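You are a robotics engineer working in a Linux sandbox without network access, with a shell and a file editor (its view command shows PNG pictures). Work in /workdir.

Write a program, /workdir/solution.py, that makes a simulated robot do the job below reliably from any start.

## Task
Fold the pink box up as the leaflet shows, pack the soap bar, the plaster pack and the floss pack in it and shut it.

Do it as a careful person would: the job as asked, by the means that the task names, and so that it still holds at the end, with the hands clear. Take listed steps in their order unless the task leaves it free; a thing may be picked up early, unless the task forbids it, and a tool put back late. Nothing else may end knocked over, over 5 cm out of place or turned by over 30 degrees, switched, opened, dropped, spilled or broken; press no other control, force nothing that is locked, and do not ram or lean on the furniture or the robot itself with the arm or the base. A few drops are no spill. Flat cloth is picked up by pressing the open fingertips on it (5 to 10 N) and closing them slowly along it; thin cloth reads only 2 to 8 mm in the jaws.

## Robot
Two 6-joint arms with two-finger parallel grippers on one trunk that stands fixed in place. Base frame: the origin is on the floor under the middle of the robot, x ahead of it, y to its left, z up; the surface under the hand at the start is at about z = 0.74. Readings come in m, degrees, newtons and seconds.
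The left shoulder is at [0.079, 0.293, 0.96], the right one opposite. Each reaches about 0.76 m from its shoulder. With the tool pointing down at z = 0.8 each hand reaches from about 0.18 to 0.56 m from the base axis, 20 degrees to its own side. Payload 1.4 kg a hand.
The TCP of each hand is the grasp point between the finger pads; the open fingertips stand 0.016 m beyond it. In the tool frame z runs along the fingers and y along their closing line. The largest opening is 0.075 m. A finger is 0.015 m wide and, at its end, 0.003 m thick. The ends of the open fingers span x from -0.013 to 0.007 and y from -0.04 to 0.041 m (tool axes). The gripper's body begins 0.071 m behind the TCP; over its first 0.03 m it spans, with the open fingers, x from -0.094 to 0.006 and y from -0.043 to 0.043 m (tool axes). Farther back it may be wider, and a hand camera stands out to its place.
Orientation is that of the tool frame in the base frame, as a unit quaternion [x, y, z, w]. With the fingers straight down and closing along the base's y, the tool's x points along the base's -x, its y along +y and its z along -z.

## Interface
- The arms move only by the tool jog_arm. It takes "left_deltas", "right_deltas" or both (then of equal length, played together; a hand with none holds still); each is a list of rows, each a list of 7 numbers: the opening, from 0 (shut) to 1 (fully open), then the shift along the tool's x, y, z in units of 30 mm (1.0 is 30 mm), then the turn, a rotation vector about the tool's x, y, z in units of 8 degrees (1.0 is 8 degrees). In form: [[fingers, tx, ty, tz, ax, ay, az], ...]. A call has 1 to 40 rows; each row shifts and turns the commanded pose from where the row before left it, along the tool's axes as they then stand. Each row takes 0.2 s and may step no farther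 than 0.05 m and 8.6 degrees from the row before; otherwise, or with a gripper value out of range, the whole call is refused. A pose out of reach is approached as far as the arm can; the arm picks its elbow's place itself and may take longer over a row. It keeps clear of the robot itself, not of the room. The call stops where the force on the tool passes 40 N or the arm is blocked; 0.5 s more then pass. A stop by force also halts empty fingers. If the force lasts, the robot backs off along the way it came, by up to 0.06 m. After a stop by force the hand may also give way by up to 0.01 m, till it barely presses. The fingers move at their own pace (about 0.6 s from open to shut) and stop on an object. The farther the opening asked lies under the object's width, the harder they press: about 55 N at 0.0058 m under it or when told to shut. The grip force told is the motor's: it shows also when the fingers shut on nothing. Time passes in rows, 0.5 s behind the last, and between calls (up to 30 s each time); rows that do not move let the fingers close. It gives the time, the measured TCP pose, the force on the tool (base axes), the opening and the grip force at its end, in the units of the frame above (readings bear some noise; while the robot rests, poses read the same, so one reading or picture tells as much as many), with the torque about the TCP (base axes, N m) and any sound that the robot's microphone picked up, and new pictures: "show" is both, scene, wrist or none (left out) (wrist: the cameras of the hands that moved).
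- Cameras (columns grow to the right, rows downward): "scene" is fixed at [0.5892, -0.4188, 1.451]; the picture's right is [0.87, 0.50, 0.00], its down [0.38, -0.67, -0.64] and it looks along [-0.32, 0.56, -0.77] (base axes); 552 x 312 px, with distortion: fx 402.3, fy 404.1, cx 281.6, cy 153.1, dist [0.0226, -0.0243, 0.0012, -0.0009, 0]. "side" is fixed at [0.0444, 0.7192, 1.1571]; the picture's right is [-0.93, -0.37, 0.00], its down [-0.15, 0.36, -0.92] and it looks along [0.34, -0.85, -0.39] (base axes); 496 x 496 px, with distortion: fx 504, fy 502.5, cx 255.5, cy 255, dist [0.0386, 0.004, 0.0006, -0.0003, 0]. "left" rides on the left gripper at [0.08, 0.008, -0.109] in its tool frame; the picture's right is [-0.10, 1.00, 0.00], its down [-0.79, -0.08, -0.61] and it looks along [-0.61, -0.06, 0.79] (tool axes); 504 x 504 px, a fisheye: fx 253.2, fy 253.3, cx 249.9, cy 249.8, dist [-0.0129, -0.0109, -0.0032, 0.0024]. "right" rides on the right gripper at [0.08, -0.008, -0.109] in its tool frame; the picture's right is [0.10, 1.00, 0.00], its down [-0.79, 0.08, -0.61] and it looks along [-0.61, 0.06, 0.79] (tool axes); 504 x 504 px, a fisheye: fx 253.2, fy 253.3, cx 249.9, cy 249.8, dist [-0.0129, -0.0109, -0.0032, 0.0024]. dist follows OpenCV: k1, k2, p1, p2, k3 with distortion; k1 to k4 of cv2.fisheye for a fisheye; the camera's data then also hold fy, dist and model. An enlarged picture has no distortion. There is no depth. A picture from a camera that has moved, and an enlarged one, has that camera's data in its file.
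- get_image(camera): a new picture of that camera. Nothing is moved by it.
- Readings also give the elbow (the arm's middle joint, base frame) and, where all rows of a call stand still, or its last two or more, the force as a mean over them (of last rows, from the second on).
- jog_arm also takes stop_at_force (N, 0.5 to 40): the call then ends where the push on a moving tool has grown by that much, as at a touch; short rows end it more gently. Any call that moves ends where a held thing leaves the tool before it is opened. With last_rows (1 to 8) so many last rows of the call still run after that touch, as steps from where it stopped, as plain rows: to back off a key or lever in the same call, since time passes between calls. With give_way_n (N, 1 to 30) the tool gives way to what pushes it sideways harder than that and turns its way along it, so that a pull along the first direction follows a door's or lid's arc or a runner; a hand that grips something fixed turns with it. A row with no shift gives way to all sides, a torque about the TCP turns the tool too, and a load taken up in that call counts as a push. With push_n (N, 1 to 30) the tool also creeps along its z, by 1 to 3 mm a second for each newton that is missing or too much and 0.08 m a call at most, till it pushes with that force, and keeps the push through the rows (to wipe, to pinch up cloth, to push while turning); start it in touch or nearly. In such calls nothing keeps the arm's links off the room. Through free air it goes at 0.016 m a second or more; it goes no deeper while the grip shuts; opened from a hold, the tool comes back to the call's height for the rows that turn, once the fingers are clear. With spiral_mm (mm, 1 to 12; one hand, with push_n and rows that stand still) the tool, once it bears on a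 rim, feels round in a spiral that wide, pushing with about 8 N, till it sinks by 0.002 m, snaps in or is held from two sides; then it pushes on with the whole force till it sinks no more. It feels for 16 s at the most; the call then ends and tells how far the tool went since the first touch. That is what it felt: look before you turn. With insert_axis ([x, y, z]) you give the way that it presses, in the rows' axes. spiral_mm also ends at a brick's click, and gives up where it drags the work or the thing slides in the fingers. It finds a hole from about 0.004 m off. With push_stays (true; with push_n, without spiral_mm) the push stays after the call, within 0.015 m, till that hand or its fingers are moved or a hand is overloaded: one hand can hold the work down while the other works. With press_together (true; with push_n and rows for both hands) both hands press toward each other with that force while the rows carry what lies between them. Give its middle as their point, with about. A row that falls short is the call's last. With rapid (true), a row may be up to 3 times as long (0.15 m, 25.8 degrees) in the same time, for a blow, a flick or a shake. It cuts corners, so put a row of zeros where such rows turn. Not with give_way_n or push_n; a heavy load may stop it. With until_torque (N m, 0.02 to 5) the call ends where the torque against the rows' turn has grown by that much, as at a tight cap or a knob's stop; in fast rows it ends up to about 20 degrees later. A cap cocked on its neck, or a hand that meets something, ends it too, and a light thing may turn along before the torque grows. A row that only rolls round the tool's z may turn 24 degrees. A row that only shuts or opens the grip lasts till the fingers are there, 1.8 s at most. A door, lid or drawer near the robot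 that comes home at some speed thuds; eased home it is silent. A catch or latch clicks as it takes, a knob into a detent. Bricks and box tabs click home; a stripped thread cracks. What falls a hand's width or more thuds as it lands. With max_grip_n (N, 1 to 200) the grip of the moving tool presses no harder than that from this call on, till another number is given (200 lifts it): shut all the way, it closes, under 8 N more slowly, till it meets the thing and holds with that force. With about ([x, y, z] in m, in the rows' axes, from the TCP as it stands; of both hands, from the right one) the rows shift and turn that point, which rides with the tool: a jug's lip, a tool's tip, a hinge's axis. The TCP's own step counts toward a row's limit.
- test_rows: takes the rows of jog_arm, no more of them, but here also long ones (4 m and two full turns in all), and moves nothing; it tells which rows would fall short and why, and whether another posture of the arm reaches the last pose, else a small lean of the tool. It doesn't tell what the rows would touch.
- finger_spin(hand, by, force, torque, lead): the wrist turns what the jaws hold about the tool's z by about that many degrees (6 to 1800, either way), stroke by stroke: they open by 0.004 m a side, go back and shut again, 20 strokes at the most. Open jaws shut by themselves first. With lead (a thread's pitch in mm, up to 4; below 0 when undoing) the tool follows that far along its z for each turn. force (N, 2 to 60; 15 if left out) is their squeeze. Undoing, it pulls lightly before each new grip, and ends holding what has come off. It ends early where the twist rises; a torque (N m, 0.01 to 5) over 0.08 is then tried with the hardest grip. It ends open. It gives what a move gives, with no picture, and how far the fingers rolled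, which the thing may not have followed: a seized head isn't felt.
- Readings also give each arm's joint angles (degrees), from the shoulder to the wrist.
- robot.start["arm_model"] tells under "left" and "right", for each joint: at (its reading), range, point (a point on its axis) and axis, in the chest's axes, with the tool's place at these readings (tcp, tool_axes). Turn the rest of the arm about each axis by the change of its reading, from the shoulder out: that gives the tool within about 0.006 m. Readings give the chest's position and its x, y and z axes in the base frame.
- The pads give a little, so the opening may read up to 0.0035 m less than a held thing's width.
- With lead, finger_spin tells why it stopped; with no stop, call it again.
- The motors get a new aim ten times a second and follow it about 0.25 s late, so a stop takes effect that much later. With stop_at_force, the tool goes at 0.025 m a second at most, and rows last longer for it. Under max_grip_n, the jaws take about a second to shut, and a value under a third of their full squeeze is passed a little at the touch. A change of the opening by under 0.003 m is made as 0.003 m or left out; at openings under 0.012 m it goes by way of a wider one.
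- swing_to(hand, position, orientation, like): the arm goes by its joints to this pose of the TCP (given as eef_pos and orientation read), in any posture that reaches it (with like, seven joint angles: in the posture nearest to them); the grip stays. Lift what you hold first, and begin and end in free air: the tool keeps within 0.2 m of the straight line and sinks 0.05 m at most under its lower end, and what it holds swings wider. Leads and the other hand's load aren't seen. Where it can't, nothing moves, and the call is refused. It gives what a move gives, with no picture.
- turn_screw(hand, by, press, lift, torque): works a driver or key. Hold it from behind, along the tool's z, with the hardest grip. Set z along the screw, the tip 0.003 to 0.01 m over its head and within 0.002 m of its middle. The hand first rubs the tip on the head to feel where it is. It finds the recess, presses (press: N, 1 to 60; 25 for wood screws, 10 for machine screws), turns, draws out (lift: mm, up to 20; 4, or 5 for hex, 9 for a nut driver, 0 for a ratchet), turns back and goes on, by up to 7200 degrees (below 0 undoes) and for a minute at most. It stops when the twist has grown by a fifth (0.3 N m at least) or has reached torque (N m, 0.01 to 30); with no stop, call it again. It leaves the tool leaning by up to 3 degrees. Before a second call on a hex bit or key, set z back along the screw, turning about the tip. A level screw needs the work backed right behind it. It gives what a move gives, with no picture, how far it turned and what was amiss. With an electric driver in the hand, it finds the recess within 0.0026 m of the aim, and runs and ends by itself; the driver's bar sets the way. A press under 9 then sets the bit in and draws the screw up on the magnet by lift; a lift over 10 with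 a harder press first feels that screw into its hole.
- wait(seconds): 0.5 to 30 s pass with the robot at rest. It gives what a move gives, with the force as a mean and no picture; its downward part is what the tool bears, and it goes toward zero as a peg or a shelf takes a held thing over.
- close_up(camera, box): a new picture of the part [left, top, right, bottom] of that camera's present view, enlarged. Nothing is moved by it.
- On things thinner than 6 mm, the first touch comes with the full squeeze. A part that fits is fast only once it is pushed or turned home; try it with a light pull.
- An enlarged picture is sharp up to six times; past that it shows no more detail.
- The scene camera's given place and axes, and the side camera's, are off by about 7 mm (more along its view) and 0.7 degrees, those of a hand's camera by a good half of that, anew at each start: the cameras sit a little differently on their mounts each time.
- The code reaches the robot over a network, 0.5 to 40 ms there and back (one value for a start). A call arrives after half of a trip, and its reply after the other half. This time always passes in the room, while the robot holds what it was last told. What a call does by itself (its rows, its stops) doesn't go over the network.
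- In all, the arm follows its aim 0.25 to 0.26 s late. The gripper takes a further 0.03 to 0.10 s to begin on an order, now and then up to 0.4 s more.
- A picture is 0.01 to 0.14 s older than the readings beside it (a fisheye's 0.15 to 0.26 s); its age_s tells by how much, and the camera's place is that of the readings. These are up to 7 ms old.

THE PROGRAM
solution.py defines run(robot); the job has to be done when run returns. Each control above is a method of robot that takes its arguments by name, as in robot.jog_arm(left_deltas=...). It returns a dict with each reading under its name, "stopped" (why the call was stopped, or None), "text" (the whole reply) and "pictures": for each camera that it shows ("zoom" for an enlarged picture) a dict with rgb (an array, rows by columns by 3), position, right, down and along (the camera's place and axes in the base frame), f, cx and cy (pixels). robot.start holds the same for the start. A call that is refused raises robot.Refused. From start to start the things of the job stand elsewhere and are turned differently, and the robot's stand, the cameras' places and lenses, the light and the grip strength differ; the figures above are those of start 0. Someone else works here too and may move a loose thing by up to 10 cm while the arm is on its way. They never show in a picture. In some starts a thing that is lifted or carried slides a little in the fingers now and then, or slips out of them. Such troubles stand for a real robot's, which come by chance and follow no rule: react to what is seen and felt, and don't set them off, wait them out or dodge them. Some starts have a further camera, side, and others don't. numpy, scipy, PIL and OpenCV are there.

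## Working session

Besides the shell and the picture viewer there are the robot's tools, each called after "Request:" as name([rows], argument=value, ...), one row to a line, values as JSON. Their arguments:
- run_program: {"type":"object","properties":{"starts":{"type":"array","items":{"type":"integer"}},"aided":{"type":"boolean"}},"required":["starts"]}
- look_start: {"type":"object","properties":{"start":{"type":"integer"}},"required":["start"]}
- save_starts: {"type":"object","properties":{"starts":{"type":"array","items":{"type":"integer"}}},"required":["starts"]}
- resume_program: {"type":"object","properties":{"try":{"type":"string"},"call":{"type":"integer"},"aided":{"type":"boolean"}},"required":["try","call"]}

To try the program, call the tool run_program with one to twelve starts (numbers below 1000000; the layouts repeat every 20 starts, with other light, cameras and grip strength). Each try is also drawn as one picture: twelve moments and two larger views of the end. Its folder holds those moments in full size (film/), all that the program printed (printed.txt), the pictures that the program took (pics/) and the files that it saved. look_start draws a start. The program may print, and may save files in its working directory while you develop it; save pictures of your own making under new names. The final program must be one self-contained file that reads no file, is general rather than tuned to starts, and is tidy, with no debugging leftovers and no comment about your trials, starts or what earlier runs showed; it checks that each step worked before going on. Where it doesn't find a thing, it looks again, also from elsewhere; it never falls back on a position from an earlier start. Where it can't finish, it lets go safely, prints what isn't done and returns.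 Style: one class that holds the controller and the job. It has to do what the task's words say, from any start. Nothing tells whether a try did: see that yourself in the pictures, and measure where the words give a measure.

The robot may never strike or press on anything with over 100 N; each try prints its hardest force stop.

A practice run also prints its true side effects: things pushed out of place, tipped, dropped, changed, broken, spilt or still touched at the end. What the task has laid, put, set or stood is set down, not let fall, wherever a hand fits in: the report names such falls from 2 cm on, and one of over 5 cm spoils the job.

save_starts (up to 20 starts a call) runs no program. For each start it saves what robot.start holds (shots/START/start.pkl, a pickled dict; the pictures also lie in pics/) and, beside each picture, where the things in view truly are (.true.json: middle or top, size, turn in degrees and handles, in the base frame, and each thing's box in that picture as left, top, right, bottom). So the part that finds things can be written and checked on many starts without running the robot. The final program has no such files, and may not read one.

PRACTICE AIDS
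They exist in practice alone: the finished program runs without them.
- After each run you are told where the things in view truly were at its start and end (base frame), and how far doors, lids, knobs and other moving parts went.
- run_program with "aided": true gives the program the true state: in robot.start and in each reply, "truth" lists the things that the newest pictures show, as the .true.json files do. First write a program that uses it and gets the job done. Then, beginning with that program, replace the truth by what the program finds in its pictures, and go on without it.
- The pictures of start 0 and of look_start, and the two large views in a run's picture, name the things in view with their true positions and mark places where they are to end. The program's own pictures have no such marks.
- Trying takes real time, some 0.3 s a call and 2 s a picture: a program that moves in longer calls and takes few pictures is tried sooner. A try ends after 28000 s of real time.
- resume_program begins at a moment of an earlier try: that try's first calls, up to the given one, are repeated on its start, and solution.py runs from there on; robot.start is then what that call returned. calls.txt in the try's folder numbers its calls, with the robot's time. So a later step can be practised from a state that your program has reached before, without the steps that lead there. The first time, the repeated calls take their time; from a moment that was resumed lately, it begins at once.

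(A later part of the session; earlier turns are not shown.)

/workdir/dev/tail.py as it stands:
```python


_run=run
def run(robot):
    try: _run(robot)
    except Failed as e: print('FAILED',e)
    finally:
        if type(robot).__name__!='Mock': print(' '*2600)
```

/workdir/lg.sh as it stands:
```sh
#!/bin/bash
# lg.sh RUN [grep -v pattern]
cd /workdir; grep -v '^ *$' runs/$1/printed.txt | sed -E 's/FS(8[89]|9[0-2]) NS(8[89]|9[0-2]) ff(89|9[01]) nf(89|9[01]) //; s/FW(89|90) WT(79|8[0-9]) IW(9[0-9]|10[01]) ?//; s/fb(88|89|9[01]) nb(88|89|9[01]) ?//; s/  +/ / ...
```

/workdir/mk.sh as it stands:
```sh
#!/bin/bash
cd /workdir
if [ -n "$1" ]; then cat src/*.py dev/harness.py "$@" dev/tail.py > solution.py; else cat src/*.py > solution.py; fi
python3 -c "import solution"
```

Request:
resume_program(try="091_start185", call=409, aided=true)

```text
start 185: the program ran to its end; ended at 1061 s after 284 calls; force stops 0; side effects: none; picture: runs/097_start185/film.png
truly, at the start (base frame, m): pink box middle [0.329, -0.015, 0.741], turned 7.0 degrees; soap bar middle [0.549, 0.208, 0.75], turned 98.0 degrees; pink box inside top [0.329, -0.014, 0.743], turned 7.0 degrees; plaster pack middle [0.529, 0.059, 0.749], turned -75.0 degrees; floss pack middle [0.548, -0.097, 0.749], turned -102.0 degrees; pink box front wall middle [0.342, -0.121, 0.741], turned to -0.0 degrees (shut 90.0, open 0.0); pink box wall top middle [0.345, -0.149, 0.741], turned to -0.0 degrees (shut 90.0, open 0.0); pink box right lid wing middle [0.403, 0.206, 0.741], turned to 0.0 degrees (shut 90.0, open 0.0); pink box lid middle [0.304, 0.19, 0.741], turned to 0.0 degrees (shut 90.0, open 0.0); pink box inner wall middle [0.349, -0.176, 0.741], turned to 0.0 degrees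 (shut 90.0, open 0.0); pink box back wall middle [0.316, 0.09, 0.741], turned to -0.0 degrees (shut 90.0, open 0.0); pink box left front ear middle [0.232, -0.136, 0.741], turned to -0.0 degrees (shut 90.0, open 0.0); pink box right back ear middle [0.426, 0.103, 0.741], turned to 0.0 degrees (shut 90.0, open 0.0); pink box left side middle [0.219, -0.029, 0.741], turned to 0.0 degrees (shut 90.0, open 0.0); pink box right front ear middle [0.452, -0.109, 0.741], turned to -0.0 degrees (shut 90.0, open 0.0); pink box lid flap middle [0.292, 0.286, 0.741], turned to 0.0 degrees (shut 90.0, open 0.0)
truly, at the end (base frame, m): pink box middle [0.365, -0.053, 0.741], turned 6.0 degrees; soap bar middle [0.358, -0.012, 0.753], turned -174.0 degrees; pink box inside top [0.365, -0.052, 0.743], turned 6.0 degrees; plaster pack middle [0.334, -0.078, 0.752], turned 7.0 degrees; floss pack middle [0.405, -0.078, 0.752], turned -83.0 degrees; thread guard middle [0.287, -0.437, 0.762], turned 0.0 degrees; thread guard middle [0.373, -0.437, 0.756], turned 0.0 degrees; guard board middle [0.33, -0.48, 0.752], turned -90.0 degrees; thread guard middle [0.287, -0.523, 0.762], turned 0.0 degrees; thread guard middle [0.373, -0.523, 0.756], turned 0.0 degrees; spare wheel middle [0.49, -0.42, 0.752], turned 0.0 degrees; pink box wall top middle [0.374, -0.131, 0.791], turned to 81.9 degrees (shut 90.0, open 0.0); spare wheel middle [0.49, -0.545, 0.752], turned 0.0 degrees; pink box front wall middle [0.374, -0.135, 0.766], turned to 89.5 degrees (shut 90.0, open 0.0); teal t-shirt middle [0.445, 0.613, 0.762], its own corners (two of the hem, then the upper outer ends) [[0.389, 0.567, 0.756], [0.392, 0.599, 0.741], [0.448, 0.584, 0.741], [0.391, 0.716, 0.741]], the middle of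 its top edge [0.479, 0.628, 0.744], 23% lying open; pink box inner wall middle [0.373, -0.128, 0.767], turned to 97.1 degrees (shut 90.0, open 0.0)
truly, parts that move: pink box front wall turns from 90 (shut) to 0 (open) degrees: -0 at the start, -0 to 90.5 on the way, 89.5 at the end; pink box wall top turns from 90 (shut) to 0 (open) degrees: -0 at the start, -0 to 82.1 on the way, 81.9 at the end; pink box right lid wing turns from 90 (shut) to 0 (open) degrees: 0 at the start, -0.2 to 156.7 on the way, 91.3 at the end; pink box lid turns from 90 (shut) to 0 (open) degrees: 0 at the start, -4.7 to 94.9 on the way, 94.9 at the end; pink box inner wall turns from 90 (shut) to 0 (open) degrees: 0 at the start, 0 to 97.1 on the way, 97.1 at the end; pink box back wall turns from 90 (shut) to 0 (open) degrees: -0 at the start, -1.6 to 90.7 on the way, 87.6 at the end; pink box left front ear turns from 90 (shut) to 0 (open) degrees: -0 at the start, -0 to 89.6 on the way, 89.6 at the end; pink box right back ear turns from 90 (shut) to 0 (open) degrees: 0 at the start, 0 to 94.9 on the way, 89.5 at the end
```

```bash
cd /workdir && W=170 ./lg.sh 097_start185 | grep -v bendfit | head -32
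```

```text
 look #411 right run: m[8] err[-7.9 0.8 0. ] 1.5 fb-3 nb+14 hand[0.1 0.1 0. ]
 look #419 right check_back_ear: m[9] err[-6.5 1.6 0. ] 1.3 fb-3 hand[-0.8 -0.2 -1.1]
REFOLD 75.40590636760348
 look #423 right grip_wall: m[2] err[-6.1 1.4 0. ] 1.3 fb-3 hand[0. -0.2 0.1]
 look #435 left fold_ear: m[14] err[-5.6 2.6 0. ] 1.4 fb-3 nb-4 hand[0. 0. -0.]
665.0 #436 refolded: box(380 -11 2.0 t0) fb94 nb96 
 shift to [360. -50. 6.]
 look #440 right grip_wall: m[14] err[-6. 2.3 0. ] 1.4 fb-3 nb-5 hand[-0.1 -0.6 -0.5]
 look #450 right make_room: m[18] err[-5.3 1.1 0. ] 0.7 fb-3 nb-4 hand[-0.3 -0.2 0.2]
683.7 #450 shifted: box(366 -53 5.0 t0) fb94 nb96 
 look #454 right grip_wall: m[3] err[-5.6 0.4 0. ] 0.9 fb-3 nb-5 hand[0.4 0.2 1.2]
722.4 #468 held: L[1.5 59.4 90.5] w0.0 g39 F[-1 4 0] box(367 -53 5.0 t0) fb95 nb96 BW91 LID32
 find_box #481 err[-4.6 2.2 0. ] 1.4 fb-4 nb-4 BW-46 LID-2
748.7 #481 CKPT back: box(366 -53 5.0 t0) fb95 nb96 BW91 LID14 FL1
 look #484 right press_on: m[1] err[-5.3 3.4 0. ] 1.1 fb-3 nb-4 BW+2 LID-3 hand[0.7 0.2 1. ]
783.7 #506 bent near wing: box(366 -53 6.0 t0) fb94 nb96 BW37 LID14 nw68 FL1
808.5 #526 bent near wing: box(365 -53 7.0 t0) fb94 nb96 BW35 LID3 nw91 FL-1
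836.0 #545 bent far wing: box(365 -53 7.0 t0) fb94 nb96 BW40 LID2 fw67 nw91 FL-1
860.2 #564 bent far wing: box(365 -51 6.0 t0) fb94 nb96 BW38 LID2 fw92 nw90 FL-1
885.4 #583 bent flap: box(365 -51 6.0 t0) fb94 nb96 BW37 LID4 fw92 nw90 FL61
 find_box #594 err[-5.2 2. 0. ] 1.0 fb-3 nb-4 FL+8
907.9 #594 CKPT lid: box(365 -51 6.0 t0) fb94 nb96 BW37 LID4 fw92 nw90 FL61
 look #597 left hover: m[18] err[-5.3 3.2 0. ] 0.6 fb-3 nb-4 FL+5 hand[-0.3 -0.1 -0.7]
 sight #597 hover True sc0.92 soap(541 214 -80) true(549 208 750 98 t0)
 look #606 left put_in: m[17] err[-5.9 1.8 0. ] 1.0 fb-3 hand[0.3 0.1 -1.1]
 look #614 left put_in: m[27] err[-5.9 1.7 0. ] 1.0 fb-3 hand[0.2 0.1 -0.1]
 sight #614 put_in True sc0.94 soap(354 -9 7) true(358 -10 753 -174 t0)
 look #617 left hover: m[12] err[-5.9 1.7 0. ] 1.0 fb-3 hand[-0.3 0.2 0. ]
 sight #617 hover True sc0.89 plas(522 65 -76) true(529 59 749 -75 t0)
 look #627 left put_in: m[13] err[-5.9 1.6 0. ] 1.0 fb-3 hand[0.3 0.7 -0.9]
 look #634 left put_in: m[13] err[-5.9 1.5 0. ] 1.1 fb-3 hand[-0.3 -0.2 -0.1]
 sight #634 put_in True sc0.88 plas(330 -73 10) true(334 -76 752 7 t0)
```

```bash
cd /workdir && ./mk.sh && python3 dev/unused.py | head; cp -r src src_098; cp solution.py final_098.py; awk 'length>140' solution.py | head -3
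```

```text
unused var match score
unused var match score
unused def run
unused def __init__
```

Request:
run_program(starts=[200,201,202,203,204,205,206,207,208,209])

```text
start 200: the program ran to its end; ended at 1117 s after 719 calls; force stops 0; side effects: none; picture: runs/098_start200/film.png
truly, at the start (base frame, m): pink box middle [0.306, -0.026, 0.741], turned 0.0 degrees; soap bar middle [0.489, 0.173, 0.75], turned 87.0 degrees; pink box inside top [0.306, -0.024, 0.743], turned 0.0 degrees; plaster pack middle [0.505, -0.013, 0.749], turned -90.0 degrees; floss pack middle [0.5, -0.121, 0.749], turned -112.0 degrees; pink box wall top middle [0.307, -0.16, 0.741], turned to -0.0 degrees (shut 90.0, open 0.0); pink box front wall middle [0.307, -0.132, 0.741], turned to -0.0 degrees (shut 90.0, open 0.0); pink box inner wall middle [0.307, -0.187, 0.741], turned to 0.0 degrees (shut 90.0, open 0.0); pink box right lid wing middle [0.406, 0.185, 0.741], turned to 0.0 degrees (shut 90.0, open 0.0); pink box lid middle [0.305, 0.182, 0.741], turned to 0.0 degrees (shut 90.0, open 0.0); pink box right front ear middle [0.418, -0.132, 0.741], turned to -0.0 degrees (shut 90.0, open 0.0); pink box back wall middle [0.305, 0.081, 0.741], turned to -0.0 degrees (shut 90.0, open 0.0); pink box right back ear middle [0.416, 0.081, 0.741], turned to 0.0 degrees (shut 90.0, open 0.0); pink box lid flap middle [0.304, 0.278, 0.741], turned to 0.0 degrees (shut 90.0, open 0.0); pink box right side middle [0.417, -0.025, 0.741], turned to 0.0 degrees (shut 90.0, open 0.0); pink box left lid wing middle [0.204, 0.184, 0.741], turned to 0.0 degrees (shut 90.0, open 0.0)
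truly, at the end (base frame, m): pink box middle [0.336, -0.037, 0.741], turned 1.0 degrees; soap bar middle [0.33, 0.005, 0.753], turned -179.0 degrees; pink box inside top [0.336, -0.035, 0.743], turned 1.0 degrees; plaster pack middle [0.303, -0.065, 0.752], turned -178.0 degrees; floss pack middle [0.374, -0.066, 0.752], turned -179.0 degrees; thread guard middle [0.237, -0.387, 0.762], turned 0.0 degrees; thread guard middle [0.323, -0.387, 0.756], turned 0.0 degrees; thread guard middle [0.237, -0.473, 0.762], turned 0.0 degrees; guard board middle [0.28, -0.43, 0.752], turned -90.0 degrees; thread guard middle [0.323, -0.473, 0.756], turned 0.0 degrees; spare wheel middle [0.44, -0.37, 0.752], turned 0.0 degrees; spare wheel middle [0.44, -0.495, 0.752], turned 0.0 degrees; pink box wall top middle [0.338, -0.115, 0.791], turned to 80.2 degrees (shut 90.0, open 0.0); pink box left front ear middle [0.281, -0.117, 0.766], turned to 89.6 degrees (shut 90.0, open 0.0); pink box front wall middle [0.338, -0.119, 0.766], turned to 89.5 degrees (shut 90.0, open 0.0); pink box inner wall middle [0.338, -0.112, 0.768], turned to 98.9 degrees (shut 90.0, open 0.0)
truly, parts that move: pink box wall top turns from 90 (shut) to 0 (open) degrees: -0 at the start, -0.3 to 80.8 on the way, 80.2 at the end; pink box front wall turns from 90 (shut) to 0 (open) degrees: -0 at the start, -0.1 to 90.6 on the way, 89.5 at the end; pink box inner wall turns from 90 (shut) to 0 (open) degrees: 0 at the start, -0.1 to 126 on the way, 98.9 at the end; pink box right lid wing turns from 90 (shut) to 0 (open) degrees: 0 at the start, 0 to 156.5 on the way, 91.4 at the end; pink box lid turns from 90 (shut) to 0 (open) degrees: 0 at the start, -5.3 to 94.9 on the way, 94.9 at the end;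 pink box right front ear turns from 90 (shut) to 0 (open) degrees: -0 at the start, -2.5 to 165.3 on the way, 89.6 at the end; pink box back wall turns from 90 (shut) to 0 (open) degrees: -0 at the start, -1.6 to 90.6 on the way, 87.6 at the end; pink box right back ear turns from 90 (shut) to 0 (open) degrees: 0 at the start, -2.5 to 165.1 on the way, 89.5 at the end
The box is folded, packed and shut.

start 201: the program ran to its end; ended at 1104 s after 706 calls; force stops 0; side effects: none; picture: runs/098_start201/film.png
truly, at the start (base frame, m): pink box middle [0.3, 0.032, 0.741], turned 161.0 degrees; soap bar middle [0.501, 0.209, 0.75], turned -96.0 degrees; pink box inside top [0.299, 0.03, 0.743], turned 161.0 degrees; plaster pack middle [0.493, -0.046, 0.749], turned -54.0 degrees; floss pack middle [0.444, -0.157, 0.749], turned -81.0 degrees; pink box inner wall middle [0.352, 0.185, 0.741], turned to 0.0 degrees (shut 90.0, open 0.0); pink box wall top middle [0.343, 0.159, 0.741], turned to -0.0 degrees (shut 90.0, open 0.0); pink box front wall middle [0.334, 0.132, 0.741], turned to -0.0 degrees (shut 90.0, open 0.0); pink box right front ear middle [0.229, 0.169, 0.741], turned to -0.0 degrees (shut 90.0, open 0.0); pink box left front ear middle [0.439, 0.098, 0.741], turned to -0.0 degrees (shut 90.0, open 0.0); pink box left lid wing middle [0.328, -0.2, 0.741], turned to 0.0 degrees (shut 90.0, open 0.0); pink box lid middle [0.233, -0.164, 0.741], turned to 0.0 degrees (shut 90.0, open 0.0); pink box left back ear middle [0.371, -0.104, 0.741], turned to 0.0 degrees (shut 90.0, open 0.0); pink box back wall middle [0.266, -0.069, 0.741], turned to -0.0 degrees (shut 90.0, open 0.0); pink box right side middle [0.194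, 0.068, 0.741], turned to 0.0 degrees (shut 90.0, open 0.0); pink box left side middle [0.405, -0.004, 0.741], turned to -0.0 degrees (shut 90.0, open 0.0)
truly, at the end (base frame, m): pink box middle [0.345, 0.073, 0.741], turned 177.0 degrees; soap bar middle [0.337, 0.038, 0.753], turned -3.0 degrees; pink box inside top [0.345, 0.071, 0.743], turned 177.0 degrees; plaster pack middle [0.311, 0.099, 0.752], turned -4.0 degrees; floss pack middle [0.383, 0.094, 0.752], turned 176.0 degrees; thread guard middle [0.323, -0.387, 0.756], turned 0.0 degrees; thread guard middle [0.237, -0.387, 0.762], turned 0.0 degrees; guard board middle [0.28, -0.43, 0.752], turned -90.0 degrees; thread guard middle [0.323, -0.473, 0.756], turned 0.0 degrees; thread guard middle [0.237, -0.473, 0.762], turned 0.0 degrees; spare wheel middle [0.44, -0.37, 0.752], turned 0.0 degrees; spare wheel middle [0.44, -0.495, 0.752], turned 0.0 degrees; pink box wall top middle [0.35, 0.151, 0.791], turned to 79.4 degrees (shut 90.0, open 0.0); pink box right front ear middle [0.292, 0.155, 0.766], turned to 89.6 degrees (shut 90.0, open 0.0); pink box front wall middle [0.35, 0.155, 0.766], turned to 89.5 degrees (shut 90.0, open 0.0); teal t-shirt middle [0.395, 0.663, 0.762], its own corners (two of the hem, then the upper outer ends) [[0.339, 0.617, 0.756], [0.342, 0.649, 0.741], [0.398, 0.634, 0.741], [0.341, 0.766, 0.741]], the middle of its top edge [0.429, 0.678, 0.744], 23% lying open
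truly, parts that move: pink box inner wall turns from 90 (shut) to 0 (open) degrees: 0 at the start, -0.1 to 126.3 on the way, 99.6 at the end; pink box wall top turns from 90 (shut) to 0 (open) degrees: -0 at the start, -0.2 to 81.2 on the way, 79.4 at the end; pink box front wall turns from 90 (shut) to 0 (open) degrees: -0 at the start, -0.1 to 90.6 on the way, 89.5 at the end; pink box right front ear turns from 90 (shut) to 0 (open) degrees: -0 at the start, -6.3 to 164.1 on the way, 89.6 at the end; pink box left front ear turns from 90 (shut) to 0 (open) degrees: -0 at the start, -3 to 163.9 on the way, 89.6 at the end; pink box left lid wing turns from 90 (shut) to 0 (open) degrees: 0 at the start, -0.3 to 156.5 on the way, 91.1 at the end; pink box lid turns from 90 (shut) to 0 (open) degrees: 0 at the start, -4.8 to 94.9 on the way, 94.9 at the end; pink box left back ear turns from 90 (shut) to 0 (open) degrees: 0 at the start, -2.9 to 169.2 on the way, 90.1 at the end
The box is folded, packed and shut.

start 202: the program ran to its end; ended at 1068 s after 670 calls; force stops 0; side effects: none; picture: runs/098_start202/film.png
truly, at the start (base frame, m): pink box middle [0.304, -0.175, 0.741], turned 6.0 degrees; soap bar middle [0.504, 0.048, 0.75], turned -94.0 degrees; pink box inside top [0.304, -0.174, 0.743], turned 6.0 degrees; plaster pack middle [0.5, -0.296, 0.749], turned 111.0 degrees; floss pack middle [0.489, -0.121, 0.749], turned -79.0 degrees; pink box lid middle [0.284, 0.031, 0.741], turned to 0.0 degrees (shut 90.0, open 0.0); pink box left lid wing middle [0.184, 0.024, 0.741], turned to 0.0 degrees (shut 90.0, open 0.0); pink box lid flap middle [0.275, 0.127, 0.741], turned to 0.0 degrees (shut 90.0, open 0.0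); pink box back wall middle [0.294, -0.07, 0.741], turned to -0.0 degrees (shut 90.0, open 0.0); pink box right lid wing middle [0.384, 0.044, 0.741], turned to 0.0 degrees (shut 90.0, open 0.0); pink box front wall middle [0.315, -0.281, 0.741], turned to -0.0 degrees (shut 90.0, open 0.0); pink box wall top middle [0.317, -0.309, 0.741], turned to -0.0 degrees (shut 90.0, open 0.0); pink box left back ear middle [0.184, -0.081, 0.741], turned to 0.0 degrees (shut 90.0, open 0.0); pink box inner wall middle [0.32, -0.336, 0.741], turned to 0.0 degrees (shut 90.0, open 0.0); pink box left front ear middle [0.204, -0.293, 0.741], turned to -0.0 degrees (shut 90.0, open 0.0); pink box right front ear middle [0.425, -0.271, 0.741], turned to -0.0 degrees (shut 90.0, open 0.0)
truly, at the end (base frame, m): pink box middle [0.339, -0.04, 0.741], turned 3.0 degrees; soap bar middle [0.33, 0.001, 0.753], turned 3.0 degrees; pink box inside top [0.338, -0.038, 0.743], turned 3.0 degrees; plaster pack middle [0.307, -0.07, 0.752], turned -177.0 degrees; floss pack middle [0.374, -0.067, 0.752], turned -177.0 degrees; thread guard middle [0.323, -0.487, 0.756], turned 0.0 degrees; thread guard middle [0.237, -0.487, 0.762], turned 0.0 degrees; guard board middle [0.28, -0.53, 0.752], turned -90.0 degrees; spare wheel middle [0.44, -0.47, 0.752], turned 0.0 degrees; thread guard middle [0.323, -0.573, 0.756], turned 0.0 degrees; thread guard middle [0.237, -0.573, 0.762], turned 0.0 degrees; teal t-shirt middle [0.395, 0.563, 0.762], its own corners (two of the hem, then the upper outer ends) [[0.339, 0.517, 0.756], [0.342, 0.549, 0.741], [0.398, 0.534, 0.741], [0.341, 0.666, 0.741]], the middle of its top edge [0.429, 0.578, 0.744], 23% lying open; pink box wall top middle [0.343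, -0.118, 0.791], turned to 79.8 degrees (shut 90.0, open 0.0); pink box left front ear middle [0.285, -0.121, 0.766], turned to 89.6 degrees (shut 90.0, open 0.0); spare wheel middle [0.44, -0.595, 0.752], turned 0.0 degrees; pink box front wall middle [0.343, -0.121, 0.766], turned to 89.5 degrees (shut 90.0, open 0.0)
truly, parts that move: pink box lid turns from 90 (shut) to 0 (open) degrees: 0 at the start, -3.5 to 94.9 on the way, 94.9 at the end; pink box left lid wing turns from 90 (shut) to 0 (open) degrees: 0 at the start, 0 to 154.7 on the way, 90.4 at the end; pink box lid flap turns from 90 (shut) to 0 (open) degrees: 0 at the start, -10.6 to 110.1 on the way, 84.9 at the end; pink box back wall turns from 90 (shut) to 0 (open) degrees: -0 at the start, -1.6 to 90.7 on the way, 87.6 at the end; pink box right lid wing turns from 90 (shut) to 0 (open) degrees: 0 at the start, 0 to 156.7 on the way, 91.4 at the end; pink box front wall turns from 90 (shut) to 0 (open) degrees: -0 at the start, -0.1 to 90.7 on the way, 89.5 at the end; pink box wall top turns from 90 (shut) to 0 (open) degrees: -0 at the start, -0.5 to 80.5 on the way, 79.8 at the end; pink box left back ear turns from 90 (shut) to 0 (open) degrees: 0 at the start, -5 to 162.8 on the way, 89.7 at the end
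The box is folded, packed and shut.

start 203: the program ran to its end; ended at 1422 s after 906 calls; force stops 0; side effects: none; picture: runs/098_start203/film.png
truly, at the start (base frame, m): pink box middle [0.285, 0.048, 0.741], turned -9.0 degrees; soap bar middle [0.502, 0.144, 0.75], turned -87.0 degrees; pink box inside top [0.286, 0.05, 0.743], turned -9.0 degrees; plaster pack middle [0.475, -0.045, 0.749], turned -83.0 degrees; floss pack middle [0.43, -0.157, 0.749], turned -116.0 degrees; pink box right front ear middle [0.378, -0.075, 0.741], turned to -0.0 degrees (shut 90.0, open 0.0); pink box inner wall middle [0.26, -0.111, 0.741], turned to 0.0 degrees (shut 90.0, open 0.0); pink box wall top middle [0.264, -0.084, 0.741], turned to -0.0 degrees (shut 90.0, open 0.0); pink box front wall middle [0.269, -0.057, 0.741], turned to -0.0 degrees (shut 90.0, open 0.0); pink box back wall middle [0.302, 0.153, 0.741], turned to -0.0 degrees (shut 90.0, open 0.0); pink box right side middle [0.395, 0.031, 0.741], turned to 0.0 degrees (shut 90.0, open 0.0); pink box lid middle [0.318, 0.253, 0.741], turned to 0.0 degrees (shut 90.0, open 0.0); pink box left back ear middle [0.192, 0.17, 0.741], turned to 0.0 degrees (shut 90.0, open 0.0); pink box right back ear middle [0.411, 0.135, 0.741], turned to 0.0 degrees (shut 90.0, open 0.0); thread guard middle [0.323, -0.387, 0.756], turned 0.0 degrees; spare wheel middle [0.44, -0.37, 0.752], turned 0.0 degrees
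truly, at the end (base frame, m): pink box middle [0.334, -0.057, 0.741], turned 2.0 degrees; soap bar middle [0.329, -0.016, 0.753], turned 3.0 degrees; pink box inside top [0.334, -0.055, 0.743], turned 2.0 degrees; plaster pack middle [0.3, -0.083, 0.752], turned 1.0 degrees; floss pack middle [0.37, -0.084, 0.752], turned -177.0 degrees; thread guard middle [0.237, -0.387, 0.762], turned 0.0 degrees; thread guard middle [0.323, -0.387, 0.756], turned 0.0 degrees; thread guard middle [0.237, -0.473, 0.762], turned 0.0 degrees; guard board middle [0.28, -0.43, 0.752], turned -90.0 degrees; thread guard middle [0.323, -0.473, 0.756], turned 0.0 degrees; spare wheel middle [0.44, -0.37, 0.752], turned 0.0 degrees; spare wheel middle [0.44, -0.495, 0.752], turned 0.0 degrees; pink box wall top middle [0.336, -0.135, 0.791], turned to 79.8 degrees (shut 90.0, open 0.0); pink box left front ear middle [0.279, -0.137, 0.766], turned to 89.6 degrees (shut 90.0, open 0.0); pink box front wall middle [0.337, -0.138, 0.766], turned to 89.5 degrees (shut 90.0, open 0.0); pink box inner wall middle [0.336, -0.131, 0.768], turned to 99.3 degrees (shut 90.0, open 0.0)
truly, parts that move: pink box right front ear turns from 90 (shut) to 0 (open) degrees: -0 at the start, -3.7 to 165.7 on the way, 89.6 at the end; pink box inner wall turns from 90 (shut) to 0 (open) degrees: 0 at the start, -0.1 to 126.1 on the way, 99.3 at the end; pink box wall top turns from 90 (shut) to 0 (open) degrees: -0 at the start, -0.3 to 80.2 on the way, 79.8 at the end; pink box front wall turns from 90 (shut) to 0 (open) degrees: -0 at the start, -0.1 to 90.6 on the way, 89.5 at the end; pink box back wall turns from 90 (shut) to 0 (open) degrees: -0 at the start, -1.8 to 90.8 on the way, 87.6 at the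 end; pink box right side turns from 90 (shut) to 0 (open) degrees: 0 at the start, 0 to 136.3 on the way, 90.2 at the end; pink box lid turns from 90 (shut) to 0 (open) degrees: 0 at the start, -3.2 to 94.8 on the way, 94.8 at the end; pink box left back ear turns from 90 (shut) to 0 (open) degrees: 0 at the start, -5.7 to 161.5 on the way, 90.4 at the end
Mishap: the inner wall's tabs do not click into the base.
Mishap: the right hand has not got to where it was sent.
The box is folded, packed and shut.

start 204: the program ran to its end; ended at 1287 s after 762 calls; force stops 0; side effects: none; picture: runs/098_start204/film.png
truly, at the start (base frame, m): pink box middle [0.481, -0.008, 0.741], turned 10.0 degrees; soap bar middle [0.652, 0.114, 0.75], turned -86.0 degrees; pink box inside top [0.48, -0.007, 0.743], turned 10.0 degrees; plaster pack middle [0.661, 0.0, 0.749], turned -90.0 degrees; floss pack middle [0.661, -0.11, 0.749], turned -88.0 degrees; pink box left back ear middle [0.354, 0.077, 0.741], turned to 0.0 degrees (shut 90.0, open 0.0); pink box left lid wing middle [0.346, 0.182, 0.741], turned to 0.0 degrees (shut 90.0, open 0.0); pink box back wall middle [0.463, 0.096, 0.741], turned to -0.0 degrees (shut 90.0, open 0.0); pink box lid middle [0.446, 0.196, 0.741], turned to 0.0 degrees (shut 90.0, open 0.0); pink box left side middle [0.371, -0.027, 0.741], turned to 0.0 degrees (shut 90.0, open 0.0); thread guard middle [0.387, -0.437, 0.762], turned 0.0 degrees; thread guard middle [0.387, -0.523, 0.762], turned 0.0 degrees; pink box lid flap middle [0.43, 0.291, 0.741], turned to 0.0 degrees (shut 90.0, open 0.0); guard board middle [0.43, -0.48, 0.752], turned -90.0 degrees; thread guard middle [0.473, -0.437, 0.756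], turned 0.0 degrees; pink box right lid wing middle [0.545, 0.216, 0.741], turned to 0.0 degrees (shut 90.0, open 0.0)
truly, at the end (base frame, m): pink box middle [0.408, -0.045, 0.741], turned 10.0 degrees; soap bar middle [0.396, -0.004, 0.753], turned 12.0 degrees; pink box inside top [0.407, -0.044, 0.743], turned 10.0 degrees; plaster pack middle [0.377, -0.073, 0.752], turned 10.0 degrees; floss pack middle [0.451, -0.066, 0.752], turned -81.0 degrees; thread guard middle [0.387, -0.437, 0.762], turned 0.0 degrees; thread guard middle [0.387, -0.523, 0.762], turned 0.0 degrees; guard board middle [0.43, -0.48, 0.752], turned -90.0 degrees; thread guard middle [0.473, -0.437, 0.756], turned 0.0 degrees; thread guard middle [0.473, -0.523, 0.756], turned 0.0 degrees; pink box left front ear middle [0.365, -0.132, 0.766], turned to 89.6 degrees (shut 90.0, open 0.0); pink box wall top middle [0.421, -0.123, 0.791], turned to 80.1 degrees (shut 90.0, open 0.0); pink box front wall middle [0.422, -0.126, 0.766], turned to 89.5 degrees (shut 90.0, open 0.0); pink box inner wall middle [0.421, -0.119, 0.768], turned to 98.9 degrees (shut 90.0, open 0.0); pink box lid flap middle [0.42, -0.114, 0.764], turned to 84.9 degrees (shut 90.0, open 0.0); spare wheel middle [0.59, -0.42, 0.752], turned 0.0 degrees
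truly, parts that move: pink box left back ear turns from 90 (shut) to 0 (open) degrees: 0 at the start, -6.8 to 158.7 on the way, 89.7 at the end; pink box left lid wing turns from 90 (shut) to 0 (open) degrees: 0 at the start, 0 to 154.8 on the way, 90.4 at the end; pink box back wall turns from 90 (shut) to 0 (open) degrees: -0 at the start, -1.7 to 90.7 on the way, 87.6 at the end; pink box lid turns from 90 (shut) to 0 (open) degrees: 0 at the start, -9.7 to 94.9 on the way, 94.9 at the end; pink box left side turns from 90 (shut) to 0 (open) degrees: 0 at the start, 0 to 137.8 on the way, 89.7 at the end; pink box lid flap turns from 90 (shut) to 0 (open) degrees: 0 at the start, -11 to 108 on the way, 84.9 at the end; pink box right lid wing turns from 90 (shut) to 0 (open) degrees: 0 at the start, 0 to 156.1 on the way, 90.9 at the end; pink box left front ear turns from 90 (shut) to 0 (open) degrees: -0 at the start, -6.8 to 167 on the way, 89.6 at the end
The box is folded, packed and shut.

start 205: the program ran to its end; ended at 1323 s after 852 calls; force stops 3, the hardest at 40 N; side effects: none; picture: runs/098_start205/film.png
truly, at the start (base frame, m): pink box middle [0.329, -0.015, 0.741], turned 7.0 degrees; soap bar middle [0.549, 0.208, 0.75], turned 98.0 degrees; pink box inside top [0.329, -0.014, 0.743], turned 7.0 degrees; plaster pack middle [0.529, 0.059, 0.749], turned -75.0 degrees; floss pack middle [0.548, -0.097, 0.749], turned -102.0 degrees; pink box back wall middle [0.316, 0.09, 0.741], turned to -0.0 degrees (shut 90.0, open 0.0); pink box lid middle [0.304, 0.19, 0.741], turned to 0.0 degrees (shut 90.0, open 0.0); pink box left lid wing middle [0.203, 0.181, 0.741], turned to 0.0 degrees (shut 90.0, open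 0.0); pink box right lid wing middle [0.403, 0.206, 0.741], turned to 0.0 degrees (shut 90.0, open 0.0); pink box left back ear middle [0.206, 0.076, 0.741], turned to 0.0 degrees (shut 90.0, open 0.0); pink box left side middle [0.219, -0.029, 0.741], turned to 0.0 degrees (shut 90.0, open 0.0); pink box right back ear middle [0.426, 0.103, 0.741], turned to 0.0 degrees (shut 90.0, open 0.0); pink box left front ear middle [0.232, -0.136, 0.741], turned to -0.0 degrees (shut 90.0, open 0.0); pink box front wall middle [0.342, -0.121, 0.741], turned to -0.0 degrees (shut 90.0, open 0.0); pink box wall top middle [0.345, -0.149, 0.741], turned to -0.0 degrees (shut 90.0, open 0.0); pink box lid flap middle [0.292, 0.286, 0.741], turned to 0.0 degrees (shut 90.0, open 0.0)
truly, at the end (base frame, m): pink box middle [0.365, -0.051, 0.741], turned 4.0 degrees; soap bar middle [0.357, -0.01, 0.753], turned -175.0 degrees; pink box inside top [0.365, -0.049, 0.743], turned 4.0 degrees; plaster pack middle [0.335, -0.078, 0.752], turned 4.0 degrees; floss pack middle [0.408, -0.075, 0.752], turned -83.0 degrees; thread guard middle [0.287, -0.437, 0.762], turned 0.0 degrees; thread guard middle [0.373, -0.437, 0.756], turned 0.0 degrees; guard board middle [0.33, -0.48, 0.752], turned -90.0 degrees; thread guard middle [0.287, -0.523, 0.762], turned 0.0 degrees; thread guard middle [0.373, -0.523, 0.756], turned 0.0 degrees; spare wheel middle [0.49, -0.42, 0.752], turned 0.0 degrees; pink box wall top middle [0.37, -0.129, 0.791], turned to 79.7 degrees (shut 90.0, open 0.0); pink box left front ear middle [0.313, -0.134, 0.766], turned to 89.6 degrees (shut 90.0, open 0.0); spare wheel middle [0.49, -0.545, 0.752], turned 0.0 degrees; teal t-shirt middle [0.445, 0.613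, 0.762], its own corners (two of the hem, then the upper outer ends) [[0.389, 0.567, 0.756], [0.392, 0.599, 0.741], [0.448, 0.584, 0.741], [0.391, 0.716, 0.741]], the middle of its top edge [0.479, 0.628, 0.744], 23% lying open; pink box front wall middle [0.371, -0.133, 0.766], turned to 89.5 degrees (shut 90.0, open 0.0)
truly, parts that move: pink box back wall turns from 90 (shut) to 0 (open) degrees: -0 at the start, -1.7 to 90.7 on the way, 87.6 at the end; pink box lid turns from 90 (shut) to 0 (open) degrees: 0 at the start, -2.8 to 94.9 on the way, 94.9 at the end; pink box left lid wing turns from 90 (shut) to 0 (open) degrees: 0 at the start, 0 to 154.8 on the way, 90.2 at the end; pink box right lid wing turns from 90 (shut) to 0 (open) degrees: 0 at the start, 0 to 156.5 on the way, 91.3 at the end; pink box left back ear turns from 90 (shut) to 0 (open) degrees: 0 at the start, -6.4 to 160 on the way, 89.7 at the end; pink box left side turns from 90 (shut) to 0 (open) degrees: 0 at the start, 0 to 137.7 on the way, 89.7 at the end; pink box right back ear turns from 90 (shut) to 0 (open) degrees: 0 at the start, -1.6 to 165.8 on the way, 89.4 at the end; pink box left front ear turns from 90 (shut) to 0 (open) degrees: -0 at the start, -6.5 to 167.7 on the way, 89.6 at the end
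Mishap: the far side does not come off the table.
Mishap: the inner wall's tabs do not click into the base.
The box is folded, packed and shut.

start 206: the program ran to its end; ended at 1040 s after 659 calls; force stops 0; side effects: none; picture: runs/098_start206/film.png
truly, at the start (base frame, m): pink box middle [0.288, 0.081, 0.741], turned 23.0 degrees; soap bar middle [0.502, 0.191, 0.75], turned -96.0 degrees; pink box inside top [0.287, 0.083, 0.743], turned 23.0 degrees; plaster pack middle [0.505, 0.039, 0.749], turned -98.0 degrees; floss pack middle [0.453, -0.12, 0.749], turned -66.0 degrees; pink box right back ear middle [0.347, 0.222, 0.741], turned to 0.0 degrees (shut 90.0, open 0.0); pink box right lid wing middle [0.297, 0.315, 0.741], turned to 0.0 degrees (shut 90.0, open 0.0); pink box right side middle [0.39, 0.126, 0.741], turned to 0.0 degrees (shut 90.0, open 0.0); pink box back wall middle [0.245, 0.179, 0.741], turned to -0.0 degrees (shut 90.0, open 0.0); pink box lid middle [0.205, 0.271, 0.741], turned to -0.0 degrees (shut 90.0, open 0.0); pink box left front ear middle [0.229, -0.061, 0.741], turned to -0.0 degrees (shut 90.0, open 0.0); pink box wall top middle [0.341, -0.042, 0.741], turned to -0.0 degrees (shut 90.0, open 0.0); pink box inner wall middle [0.352, -0.067, 0.741], turned to -0.0 degrees (shut 90.0, open 0.0); pink box front wall middle [0.33, -0.016, 0.741], turned to -0.0 degrees (shut 90.0, open 0.0); pink box lid flap middle [0.167, 0.36, 0.741], turned to 0.0 degrees (shut 90.0, open 0.0); pink box left side middle [0.186, 0.037, 0.741], turned to 0.0 degrees (shut 90.0, open 0.0)
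truly, at the end (base frame, m): pink box middle [0.342, -0.046, 0.741], turned 2.0 degrees; soap bar middle [0.337, -0.004, 0.753], turned 1.0 degrees; pink box inside top [0.342, -0.044, 0.743], turned 2.0 degrees; plaster pack middle [0.309, -0.07, 0.752], turned 3.0 degrees; floss pack middle [0.38, -0.072, 0.752], turned -178.0 degrees; thread guard middle [0.323, -0.387, 0.756], turned 0.0 degrees; thread guard middle [0.237, -0.387, 0.762], turned 0.0 degrees; thread guard middle [0.323, -0.473, 0.756], turned 0.0 degrees; guard board middle [0.28, -0.43, 0.752], turned -90.0 degrees; thread guard middle [0.237, -0.473, 0.762], turned 0.0 degrees; spare wheel middle [0.44, -0.37, 0.752], turned 0.0 degrees; spare wheel middle [0.44, -0.495, 0.752], turned 0.0 degrees; pink box wall top middle [0.344, -0.124, 0.791], turned to 80.2 degrees (shut 90.0, open 0.0); pink box left front ear middle [0.287, -0.126, 0.766], turned to 89.6 degrees (shut 90.0, open 0.0); pink box front wall middle [0.344, -0.127, 0.766], turned to 89.5 degrees (shut 90.0, open 0.0); pink box inner wall middle [0.344, -0.12, 0.768], turned to 98.8 degrees (shut 90.0, open 0.0)
truly, parts that move: pink box right back ear turns from 90 (shut) to 0 (open) degrees: 0 at the start, -1.7 to 161.8 on the way, 89.5 at the end; pink box right lid wing turns from 90 (shut) to 0 (open) degrees: 0 at the start, 0 to 156.3 on the way, 91.1 at the end; pink box right side turns from 90 (shut) to 0 (open) degrees: 0 at the start, 0 to 135.2 on the way, 89.6 at the end; pink box back wall turns from 90 (shut) to 0 (open) degrees: -0 at the start, -1.7 to 90.6 on the way, 88.2 at the end; pink box lid turns from 90 (shut) to 0 (open) degrees: -0 at the start, -2.2 to 94.3 on the way, 94.3 at the end; pink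 box left front ear turns from 90 (shut) to 0 (open) degrees: -0 at the start, -3.6 to 166.1 on the way, 89.6 at the end; pink box wall top turns from 90 (shut) to 0 (open) degrees: -0 at the start, -0.6 to 81.1 on the way, 80.2 at the end; pink box inner wall turns from 90 (shut) to 0 (open) degrees: -0 at the start, -0.1 to 127 on the way, 98.8 at the end
The box is folded, packed and shut.

start 207: the program ran to its end; ended at 1041 s after 666 calls; force stops 0; side effects: none; picture: runs/098_start207/film.png
truly, at the start (base frame, m): pink box middle [0.272, 0.03, 0.741], turned 17.0 degrees; soap bar middle [0.498, 0.164, 0.75], turned -96.0 degrees; pink box inside top [0.272, 0.031, 0.743], turned 17.0 degrees; plaster pack middle [0.497, 0.064, 0.749], turned -101.0 degrees; floss pack middle [0.455, -0.178, 0.749], turned -124.0 degrees; pink box inner wall middle [0.32, -0.125, 0.741], turned to -0.0 degrees (shut 90.0, open 0.0); pink box wall top middle [0.312, -0.098, 0.741], turned to -0.0 degrees (shut 90.0, open 0.0); pink box front wall middle [0.304, -0.072, 0.741], turned to -0.0 degrees (shut 90.0, open 0.0); pink box left front ear middle [0.198, -0.106, 0.741], turned to -0.0 degrees (shut 90.0, open 0.0); pink box right front ear middle [0.41, -0.04, 0.741], turned to -0.0 degrees (shut 90.0, open 0.0); pink box right back ear middle [0.347, 0.164, 0.741], turned to 0.0 degrees (shut 90.0, open 0.0); pink box back wall middle [0.24, 0.131, 0.741], turned to -0.0 degrees (shut 90.0, open 0.0); pink box right lid wing middle [0.306, 0.261, 0.741], turned to 0.0 degrees (shut 90.0, open 0.0); pink box lid middle [0.21, 0.227, 0.741], turned to -0.0 degrees (shut 90.0, open 0.0); pink box left side middle [0.166, -0.004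, 0.741], turned to 0.0 degrees (shut 90.0, open 0.0); pink box right side middle [0.378, 0.063, 0.741], turned to 0.0 degrees (shut 90.0, open 0.0)
truly, at the end (base frame, m): pink box middle [0.343, -0.022, 0.741], turned 4.0 degrees; soap bar middle [0.339, 0.018, 0.753], turned 3.0 degrees; pink box inside top [0.343, -0.021, 0.743], turned 4.0 degrees; plaster pack middle [0.312, -0.05, 0.752], turned 4.0 degrees; thread guard middle [0.237, -0.387, 0.762], turned 0.0 degrees; thread guard middle [0.323, -0.387, 0.756], turned 0.0 degrees; guard board middle [0.28, -0.43, 0.752], turned -90.0 degrees; thread guard middle [0.237, -0.473, 0.762], turned 0.0 degrees; thread guard middle [0.323, -0.473, 0.756], turned 0.0 degrees; spare wheel middle [0.44, -0.37, 0.752], turned 0.0 degrees; spare wheel middle [0.44, -0.495, 0.752], turned 0.0 degrees; pink box wall top middle [0.348, -0.101, 0.791], turned to 80.6 degrees (shut 90.0, open 0.0); pink box left front ear middle [0.291, -0.104, 0.766], turned to 89.6 degrees (shut 90.0, open 0.0); teal t-shirt middle [0.395, 0.663, 0.762], its own corners (two of the hem, then the upper outer ends) [[0.339, 0.617, 0.756], [0.342, 0.649, 0.741], [0.398, 0.634, 0.741], [0.341, 0.766, 0.741]], the middle of its top edge [0.429, 0.678, 0.744], 23% lying open; pink box front wall middle [0.348, -0.104, 0.766], turned to 89.5 degrees (shut 90.0, open 0.0); pink box inner wall middle [0.348, -0.097, 0.767], turned to 98.5 degrees (shut 90.0, open 0.0)
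truly, parts that move: pink box inner wall turns from 90 (shut) to 0 (open) degrees: -0 at the start, -0.2 to 126.8 on the way, 98.5 at the end; pink box wall top turns from 90 (shut) to 0 (open) degrees: -0 at the start, -0.3 to 81.3 on the way, 80.6 at the end; pink box front wall turns from 90 (shut) to 0 (open) degrees: -0 at the start, -0.1 to 90.7 on the way, 89.5 at the end; pink box left front ear turns from 90 (shut) to 0 (open) degrees: -0 at the start, -6.5 to 167.8 on the way, 89.6 at the end; pink box right front ear turns from 90 (shut) to 0 (open) degrees: -0 at the start, -1.7 to 165.7 on the way, 89.6 at the end; pink box right back ear turns from 90 (shut) to 0 (open) degrees: 0 at the start, -1.7 to 165.4 on the way, 89.6 at the end; pink box back wall turns from 90 (shut) to 0 (open) degrees: -0 at the start, -1.7 to 90.7 on the way, 87.6 at the end; pink box right lid wing turns from 90 (shut) to 0 (open) degrees: 0 at the start, 0 to 156.7 on the way, 91.8 at the end
The box is folded, packed and shut.

start 208: the program ran to its end; ended at 1082 s after 674 calls; force stops 0; side effects: none; picture: runs/098_start208/film.png
truly, at the start (base frame, m): pink box middle [0.388, 0.067, 0.741], turned -7.0 degrees; soap bar middle [0.6, 0.198, 0.75], turned -83.0 degrees; pink box inside top [0.388, 0.069, 0.743], turned -7.0 degrees; plaster pack middle [0.589, 0.036, 0.749], turned -93.0 degrees; floss pack middle [0.52, -0.118, 0.749], turned 55.0 degrees; pink box left back ear middle [0.29, 0.185, 0.741], turned to 0.0 degrees (shut 90.0, open 0.0); pink box left side middle [0.278, 0.08, 0.741], turned to 0.0 degrees (shut 90.0, open 0.0); pink box back wall middle [0.4, 0.173, 0.741], turned to -0.0 degrees (shut 90.0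, open 0.0); pink box left front ear middle [0.265, -0.027, 0.741], turned to -0.0 degrees (shut 90.0, open 0.0); pink box left lid wing middle [0.312, 0.288, 0.741], turned to 0.0 degrees (shut 90.0, open 0.0); pink box wall top middle [0.373, -0.066, 0.741], turned to -0.0 degrees (shut 90.0, open 0.0); pink box front wall middle [0.376, -0.038, 0.741], turned to -0.0 degrees (shut 90.0, open 0.0); pink box inner wall middle [0.37, -0.093, 0.741], turned to 0.0 degrees (shut 90.0, open 0.0); pink box lid middle [0.412, 0.273, 0.741], turned to 0.0 degrees (shut 90.0, open 0.0); pink box right back ear middle [0.51, 0.16, 0.741], turned to 0.0 degrees (shut 90.0, open 0.0); pink box right side middle [0.498, 0.055, 0.741], turned to 0.0 degrees (shut 90.0, open 0.0)
truly, at the end (base frame, m): pink box middle [0.367, -0.05, 0.741], turned 4.0 degrees; soap bar middle [0.361, -0.009, 0.753], turned 3.0 degrees; pink box inside top [0.367, -0.048, 0.743], turned 4.0 degrees; plaster pack middle [0.334, -0.077, 0.752], turned 3.0 degrees; floss pack middle [0.403, -0.077, 0.752], turned 4.0 degrees; thread guard middle [0.337, -0.387, 0.762], turned 0.0 degrees; thread guard middle [0.337, -0.473, 0.762], turned 0.0 degrees; guard board middle [0.38, -0.43, 0.752], turned -90.0 degrees; thread guard middle [0.423, -0.387, 0.756], turned 0.0 degrees; thread guard middle [0.423, -0.473, 0.756], turned 0.0 degrees; pink box wall top middle [0.373, -0.128, 0.791], turned to 81.1 degrees (shut 90.0, open 0.0); spare wheel middle [0.54, -0.37, 0.752], turned 0.0 degrees; pink box left front ear middle [0.315, -0.132, 0.766], turned to 89.6 degrees (shut 90.0, open 0.0); pink box front wall middle [0.373, -0.132, 0.766], turned to 89.5 degrees (shut 90.0, open 0.0); spare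 wheel middle [0.54, -0.495, 0.752], turned 0.0 degrees; pink box inner wall middle [0.372, -0.125, 0.767], turned to 98.0 degrees (shut 90.0, open 0.0)
truly, parts that move: pink box left back ear turns from 90 (shut) to 0 (open) degrees: 0 at the start, -2.2 to 162.5 on the way, 89.8 at the end; pink box left side turns from 90 (shut) to 0 (open) degrees: 0 at the start, 0 to 135.5 on the way, 89.7 at the end; pink box back wall turns from 90 (shut) to 0 (open) degrees: -0 at the start, -1.7 to 90.7 on the way, 87.6 at the end; pink box left front ear turns from 90 (shut) to 0 (open) degrees: -0 at the start, -2.2 to 162.9 on the way, 89.6 at the end; pink box left lid wing turns from 90 (shut) to 0 (open) degrees: 0 at the start, 0 to 154.3 on the way, 90.1 at the end; pink box wall top turns from 90 (shut) to 0 (open) degrees: -0 at the start, -0 to 81.7 on the way, 81.1 at the end; pink box front wall turns from 90 (shut) to 0 (open) degrees: -0 at the start, -0.1 to 90.7 on the way, 89.5 at the end; pink box inner wall turns from 90 (shut) to 0 (open) degrees: 0 at the start, 0 to 125.7 on the way, 98 at the end
The box is folded, packed and shut.

start 209: the program ran to its end; ended at 1120 s after 705 calls; force stops 0; side effects: none; picture: runs/098_start209/film.png
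truly, at the start (base frame, m): pink box middle [0.413, -0.05, 0.741], turned 0.0 degrees; soap bar middle [0.602, 0.194, 0.75], turned -98.0 degrees; pink box inside top [0.413, -0.048, 0.743], turned 0.0 degrees; plaster pack middle [0.596, 0.064, 0.749], turned -96.0 degrees; floss pack middle [0.607, -0.034, 0.749], turned -93.0 degrees; pink box left front ear middle [0.302, -0.158, 0.741], turned to -0.0 degrees (shut 90.0, open 0.0); pink box left side middle [0.302, -0.05, 0.741], turned to 0.0 degrees (shut 90.0, open 0.0); pink box front wall middle [0.413, -0.156, 0.741], turned to -0.0 degrees (shut 90.0, open 0.0); pink box left lid wing middle [0.312, 0.16, 0.741], turned to 0.0 degrees (shut 90.0, open 0.0); pink box wall top middle [0.413, -0.184, 0.741], turned to -0.0 degrees (shut 90.0, open 0.0); pink box inner wall middle [0.413, -0.212, 0.741], turned to 0.0 degrees (shut 90.0, open 0.0); pink box left back ear middle [0.302, 0.056, 0.741], turned to 0.0 degrees (shut 90.0, open 0.0); pink box lid middle [0.413, 0.157, 0.741], turned to 0.0 degrees (shut 90.0, open 0.0); pink box back wall middle [0.413, 0.056, 0.741], turned to -0.0 degrees (shut 90.0, open 0.0); pink box lid flap middle [0.412, 0.254, 0.741], turned to 0.0 degrees (shut 90.0, open 0.0); pink box right front ear middle [0.524, -0.157, 0.741], turned to -0.0 degrees (shut 90.0, open 0.0)
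truly, at the end (base frame, m): pink box middle [0.354, -0.053, 0.741], turned 4.0 degrees; soap bar middle [0.347, -0.01, 0.753], turned -176.0 degrees; pink box inside top [0.354, -0.052, 0.743], turned 4.0 degrees; plaster pack middle [0.318, -0.078, 0.752], turned 5.0 degrees; floss pack middle [0.391, -0.079, 0.752], turned -175.0 degrees; thread guard middle [0.337, -0.387, 0.762], turned 0.0 degrees; thread guard middle [0.337, -0.473, 0.762], turned 0.0 degrees; guard board middle [0.38, -0.43, 0.752], turned -90.0 degrees; thread guard middle [0.423, -0.387, 0.756], turned 0.0 degrees; thread guard middle [0.423, -0.473, 0.756], turned 0.0 degrees; pink box wall top middle [0.36, -0.132, 0.791], turned to 79.9 degrees (shut 90.0, open 0.0); pink box left front ear middle [0.303, -0.136, 0.766], turned to 89.6 degrees (shut 90.0, open 0.0); spare wheel middle [0.54, -0.37, 0.752], turned 0.0 degrees; pink box front wall middle [0.36, -0.135, 0.766], turned to 89.5 degrees (shut 90.0, open 0.0); pink box inner wall middle [0.36, -0.128, 0.768], turned to 99.1 degrees (shut 90.0, open 0.0); pink box lid flap middle [0.359, -0.123, 0.764], turned to 84.9 degrees (shut 90.0, open 0.0)
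truly, parts that move: pink box left front ear turns from 90 (shut) to 0 (open) degrees: -0 at the start, -6.6 to 163.9 on the way, 89.6 at the end; pink box left side turns from 90 (shut) to 0 (open) degrees: 0 at the start, 0 to 137.7 on the way, 89.7 at the end; pink box front wall turns from 90 (shut) to 0 (open) degrees: -0 at the start, -0.2 to 90.7 on the way, 89.5 at the end; pink box left lid wing turns from 90 (shut) to 0 (open) degrees: 0 at the start, 0 to 154.7 on the way, 90.3 at the end; pink box wall top turns from 90 (shut) to 0 (open) degrees: -0 at the start, -0.3 to 81.3 on the way, 79.9 at the end; pink box inner wall turns from 90 (shut) to 0 (open) degrees: 0 at the start, 0 to 126 on the way, 99.1 at the end; pink box left back ear turns from 90 (shut) to 0 (open) degrees: 0 at the start, -6.6 to 161.3 on the way, 89.7 at the end; pink box lid turns from 90 (shut) to 0 (open) degrees: 0 at the start, -3.1 to 94.9 on the way, 94.9 at the end
The box is folded, packed and shut.
```

```bash
cd /workdir && python3 - <<'E'
import cv2,numpy as np,glob
ims=[]
for n in range(200,210):
    f=sorted(glob.glob(f'runs/098_start{n}/film/*.png'))[-1];im=cv2.resize(cv2.imread(f),(400,250));cv2.putText(im,str(n),(5,30),0,.7,(0,255,255),2);ims.append(im)
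# last wrist picture in 207 before the lid is shut
P=sorted(glob.glob('runs/098_start207/pics/*t.png'));print(P[-7:])
for f in (P[-3],P[-2]):ims.append(cv2.resize(cv2.imread(f)[40:355],(400,250)))
cv2.imwrite('pics/m.png',np.vstack([np.hstack(ims[i:i+4]) for i in range(0,12,4)]))
E
```

```text
['runs/098_start207/pics/651_left.png', 'runs/098_start207/pics/658_left.png', 'runs/098_start207/pics/662_right.png', 'runs/098_start207/pics/671_right.png', 'runs/098_start207/pics/679_right.png', 'runs/098_start207/pics/682_right.png', 'runs/098_start207/pics/719_right.png']
```

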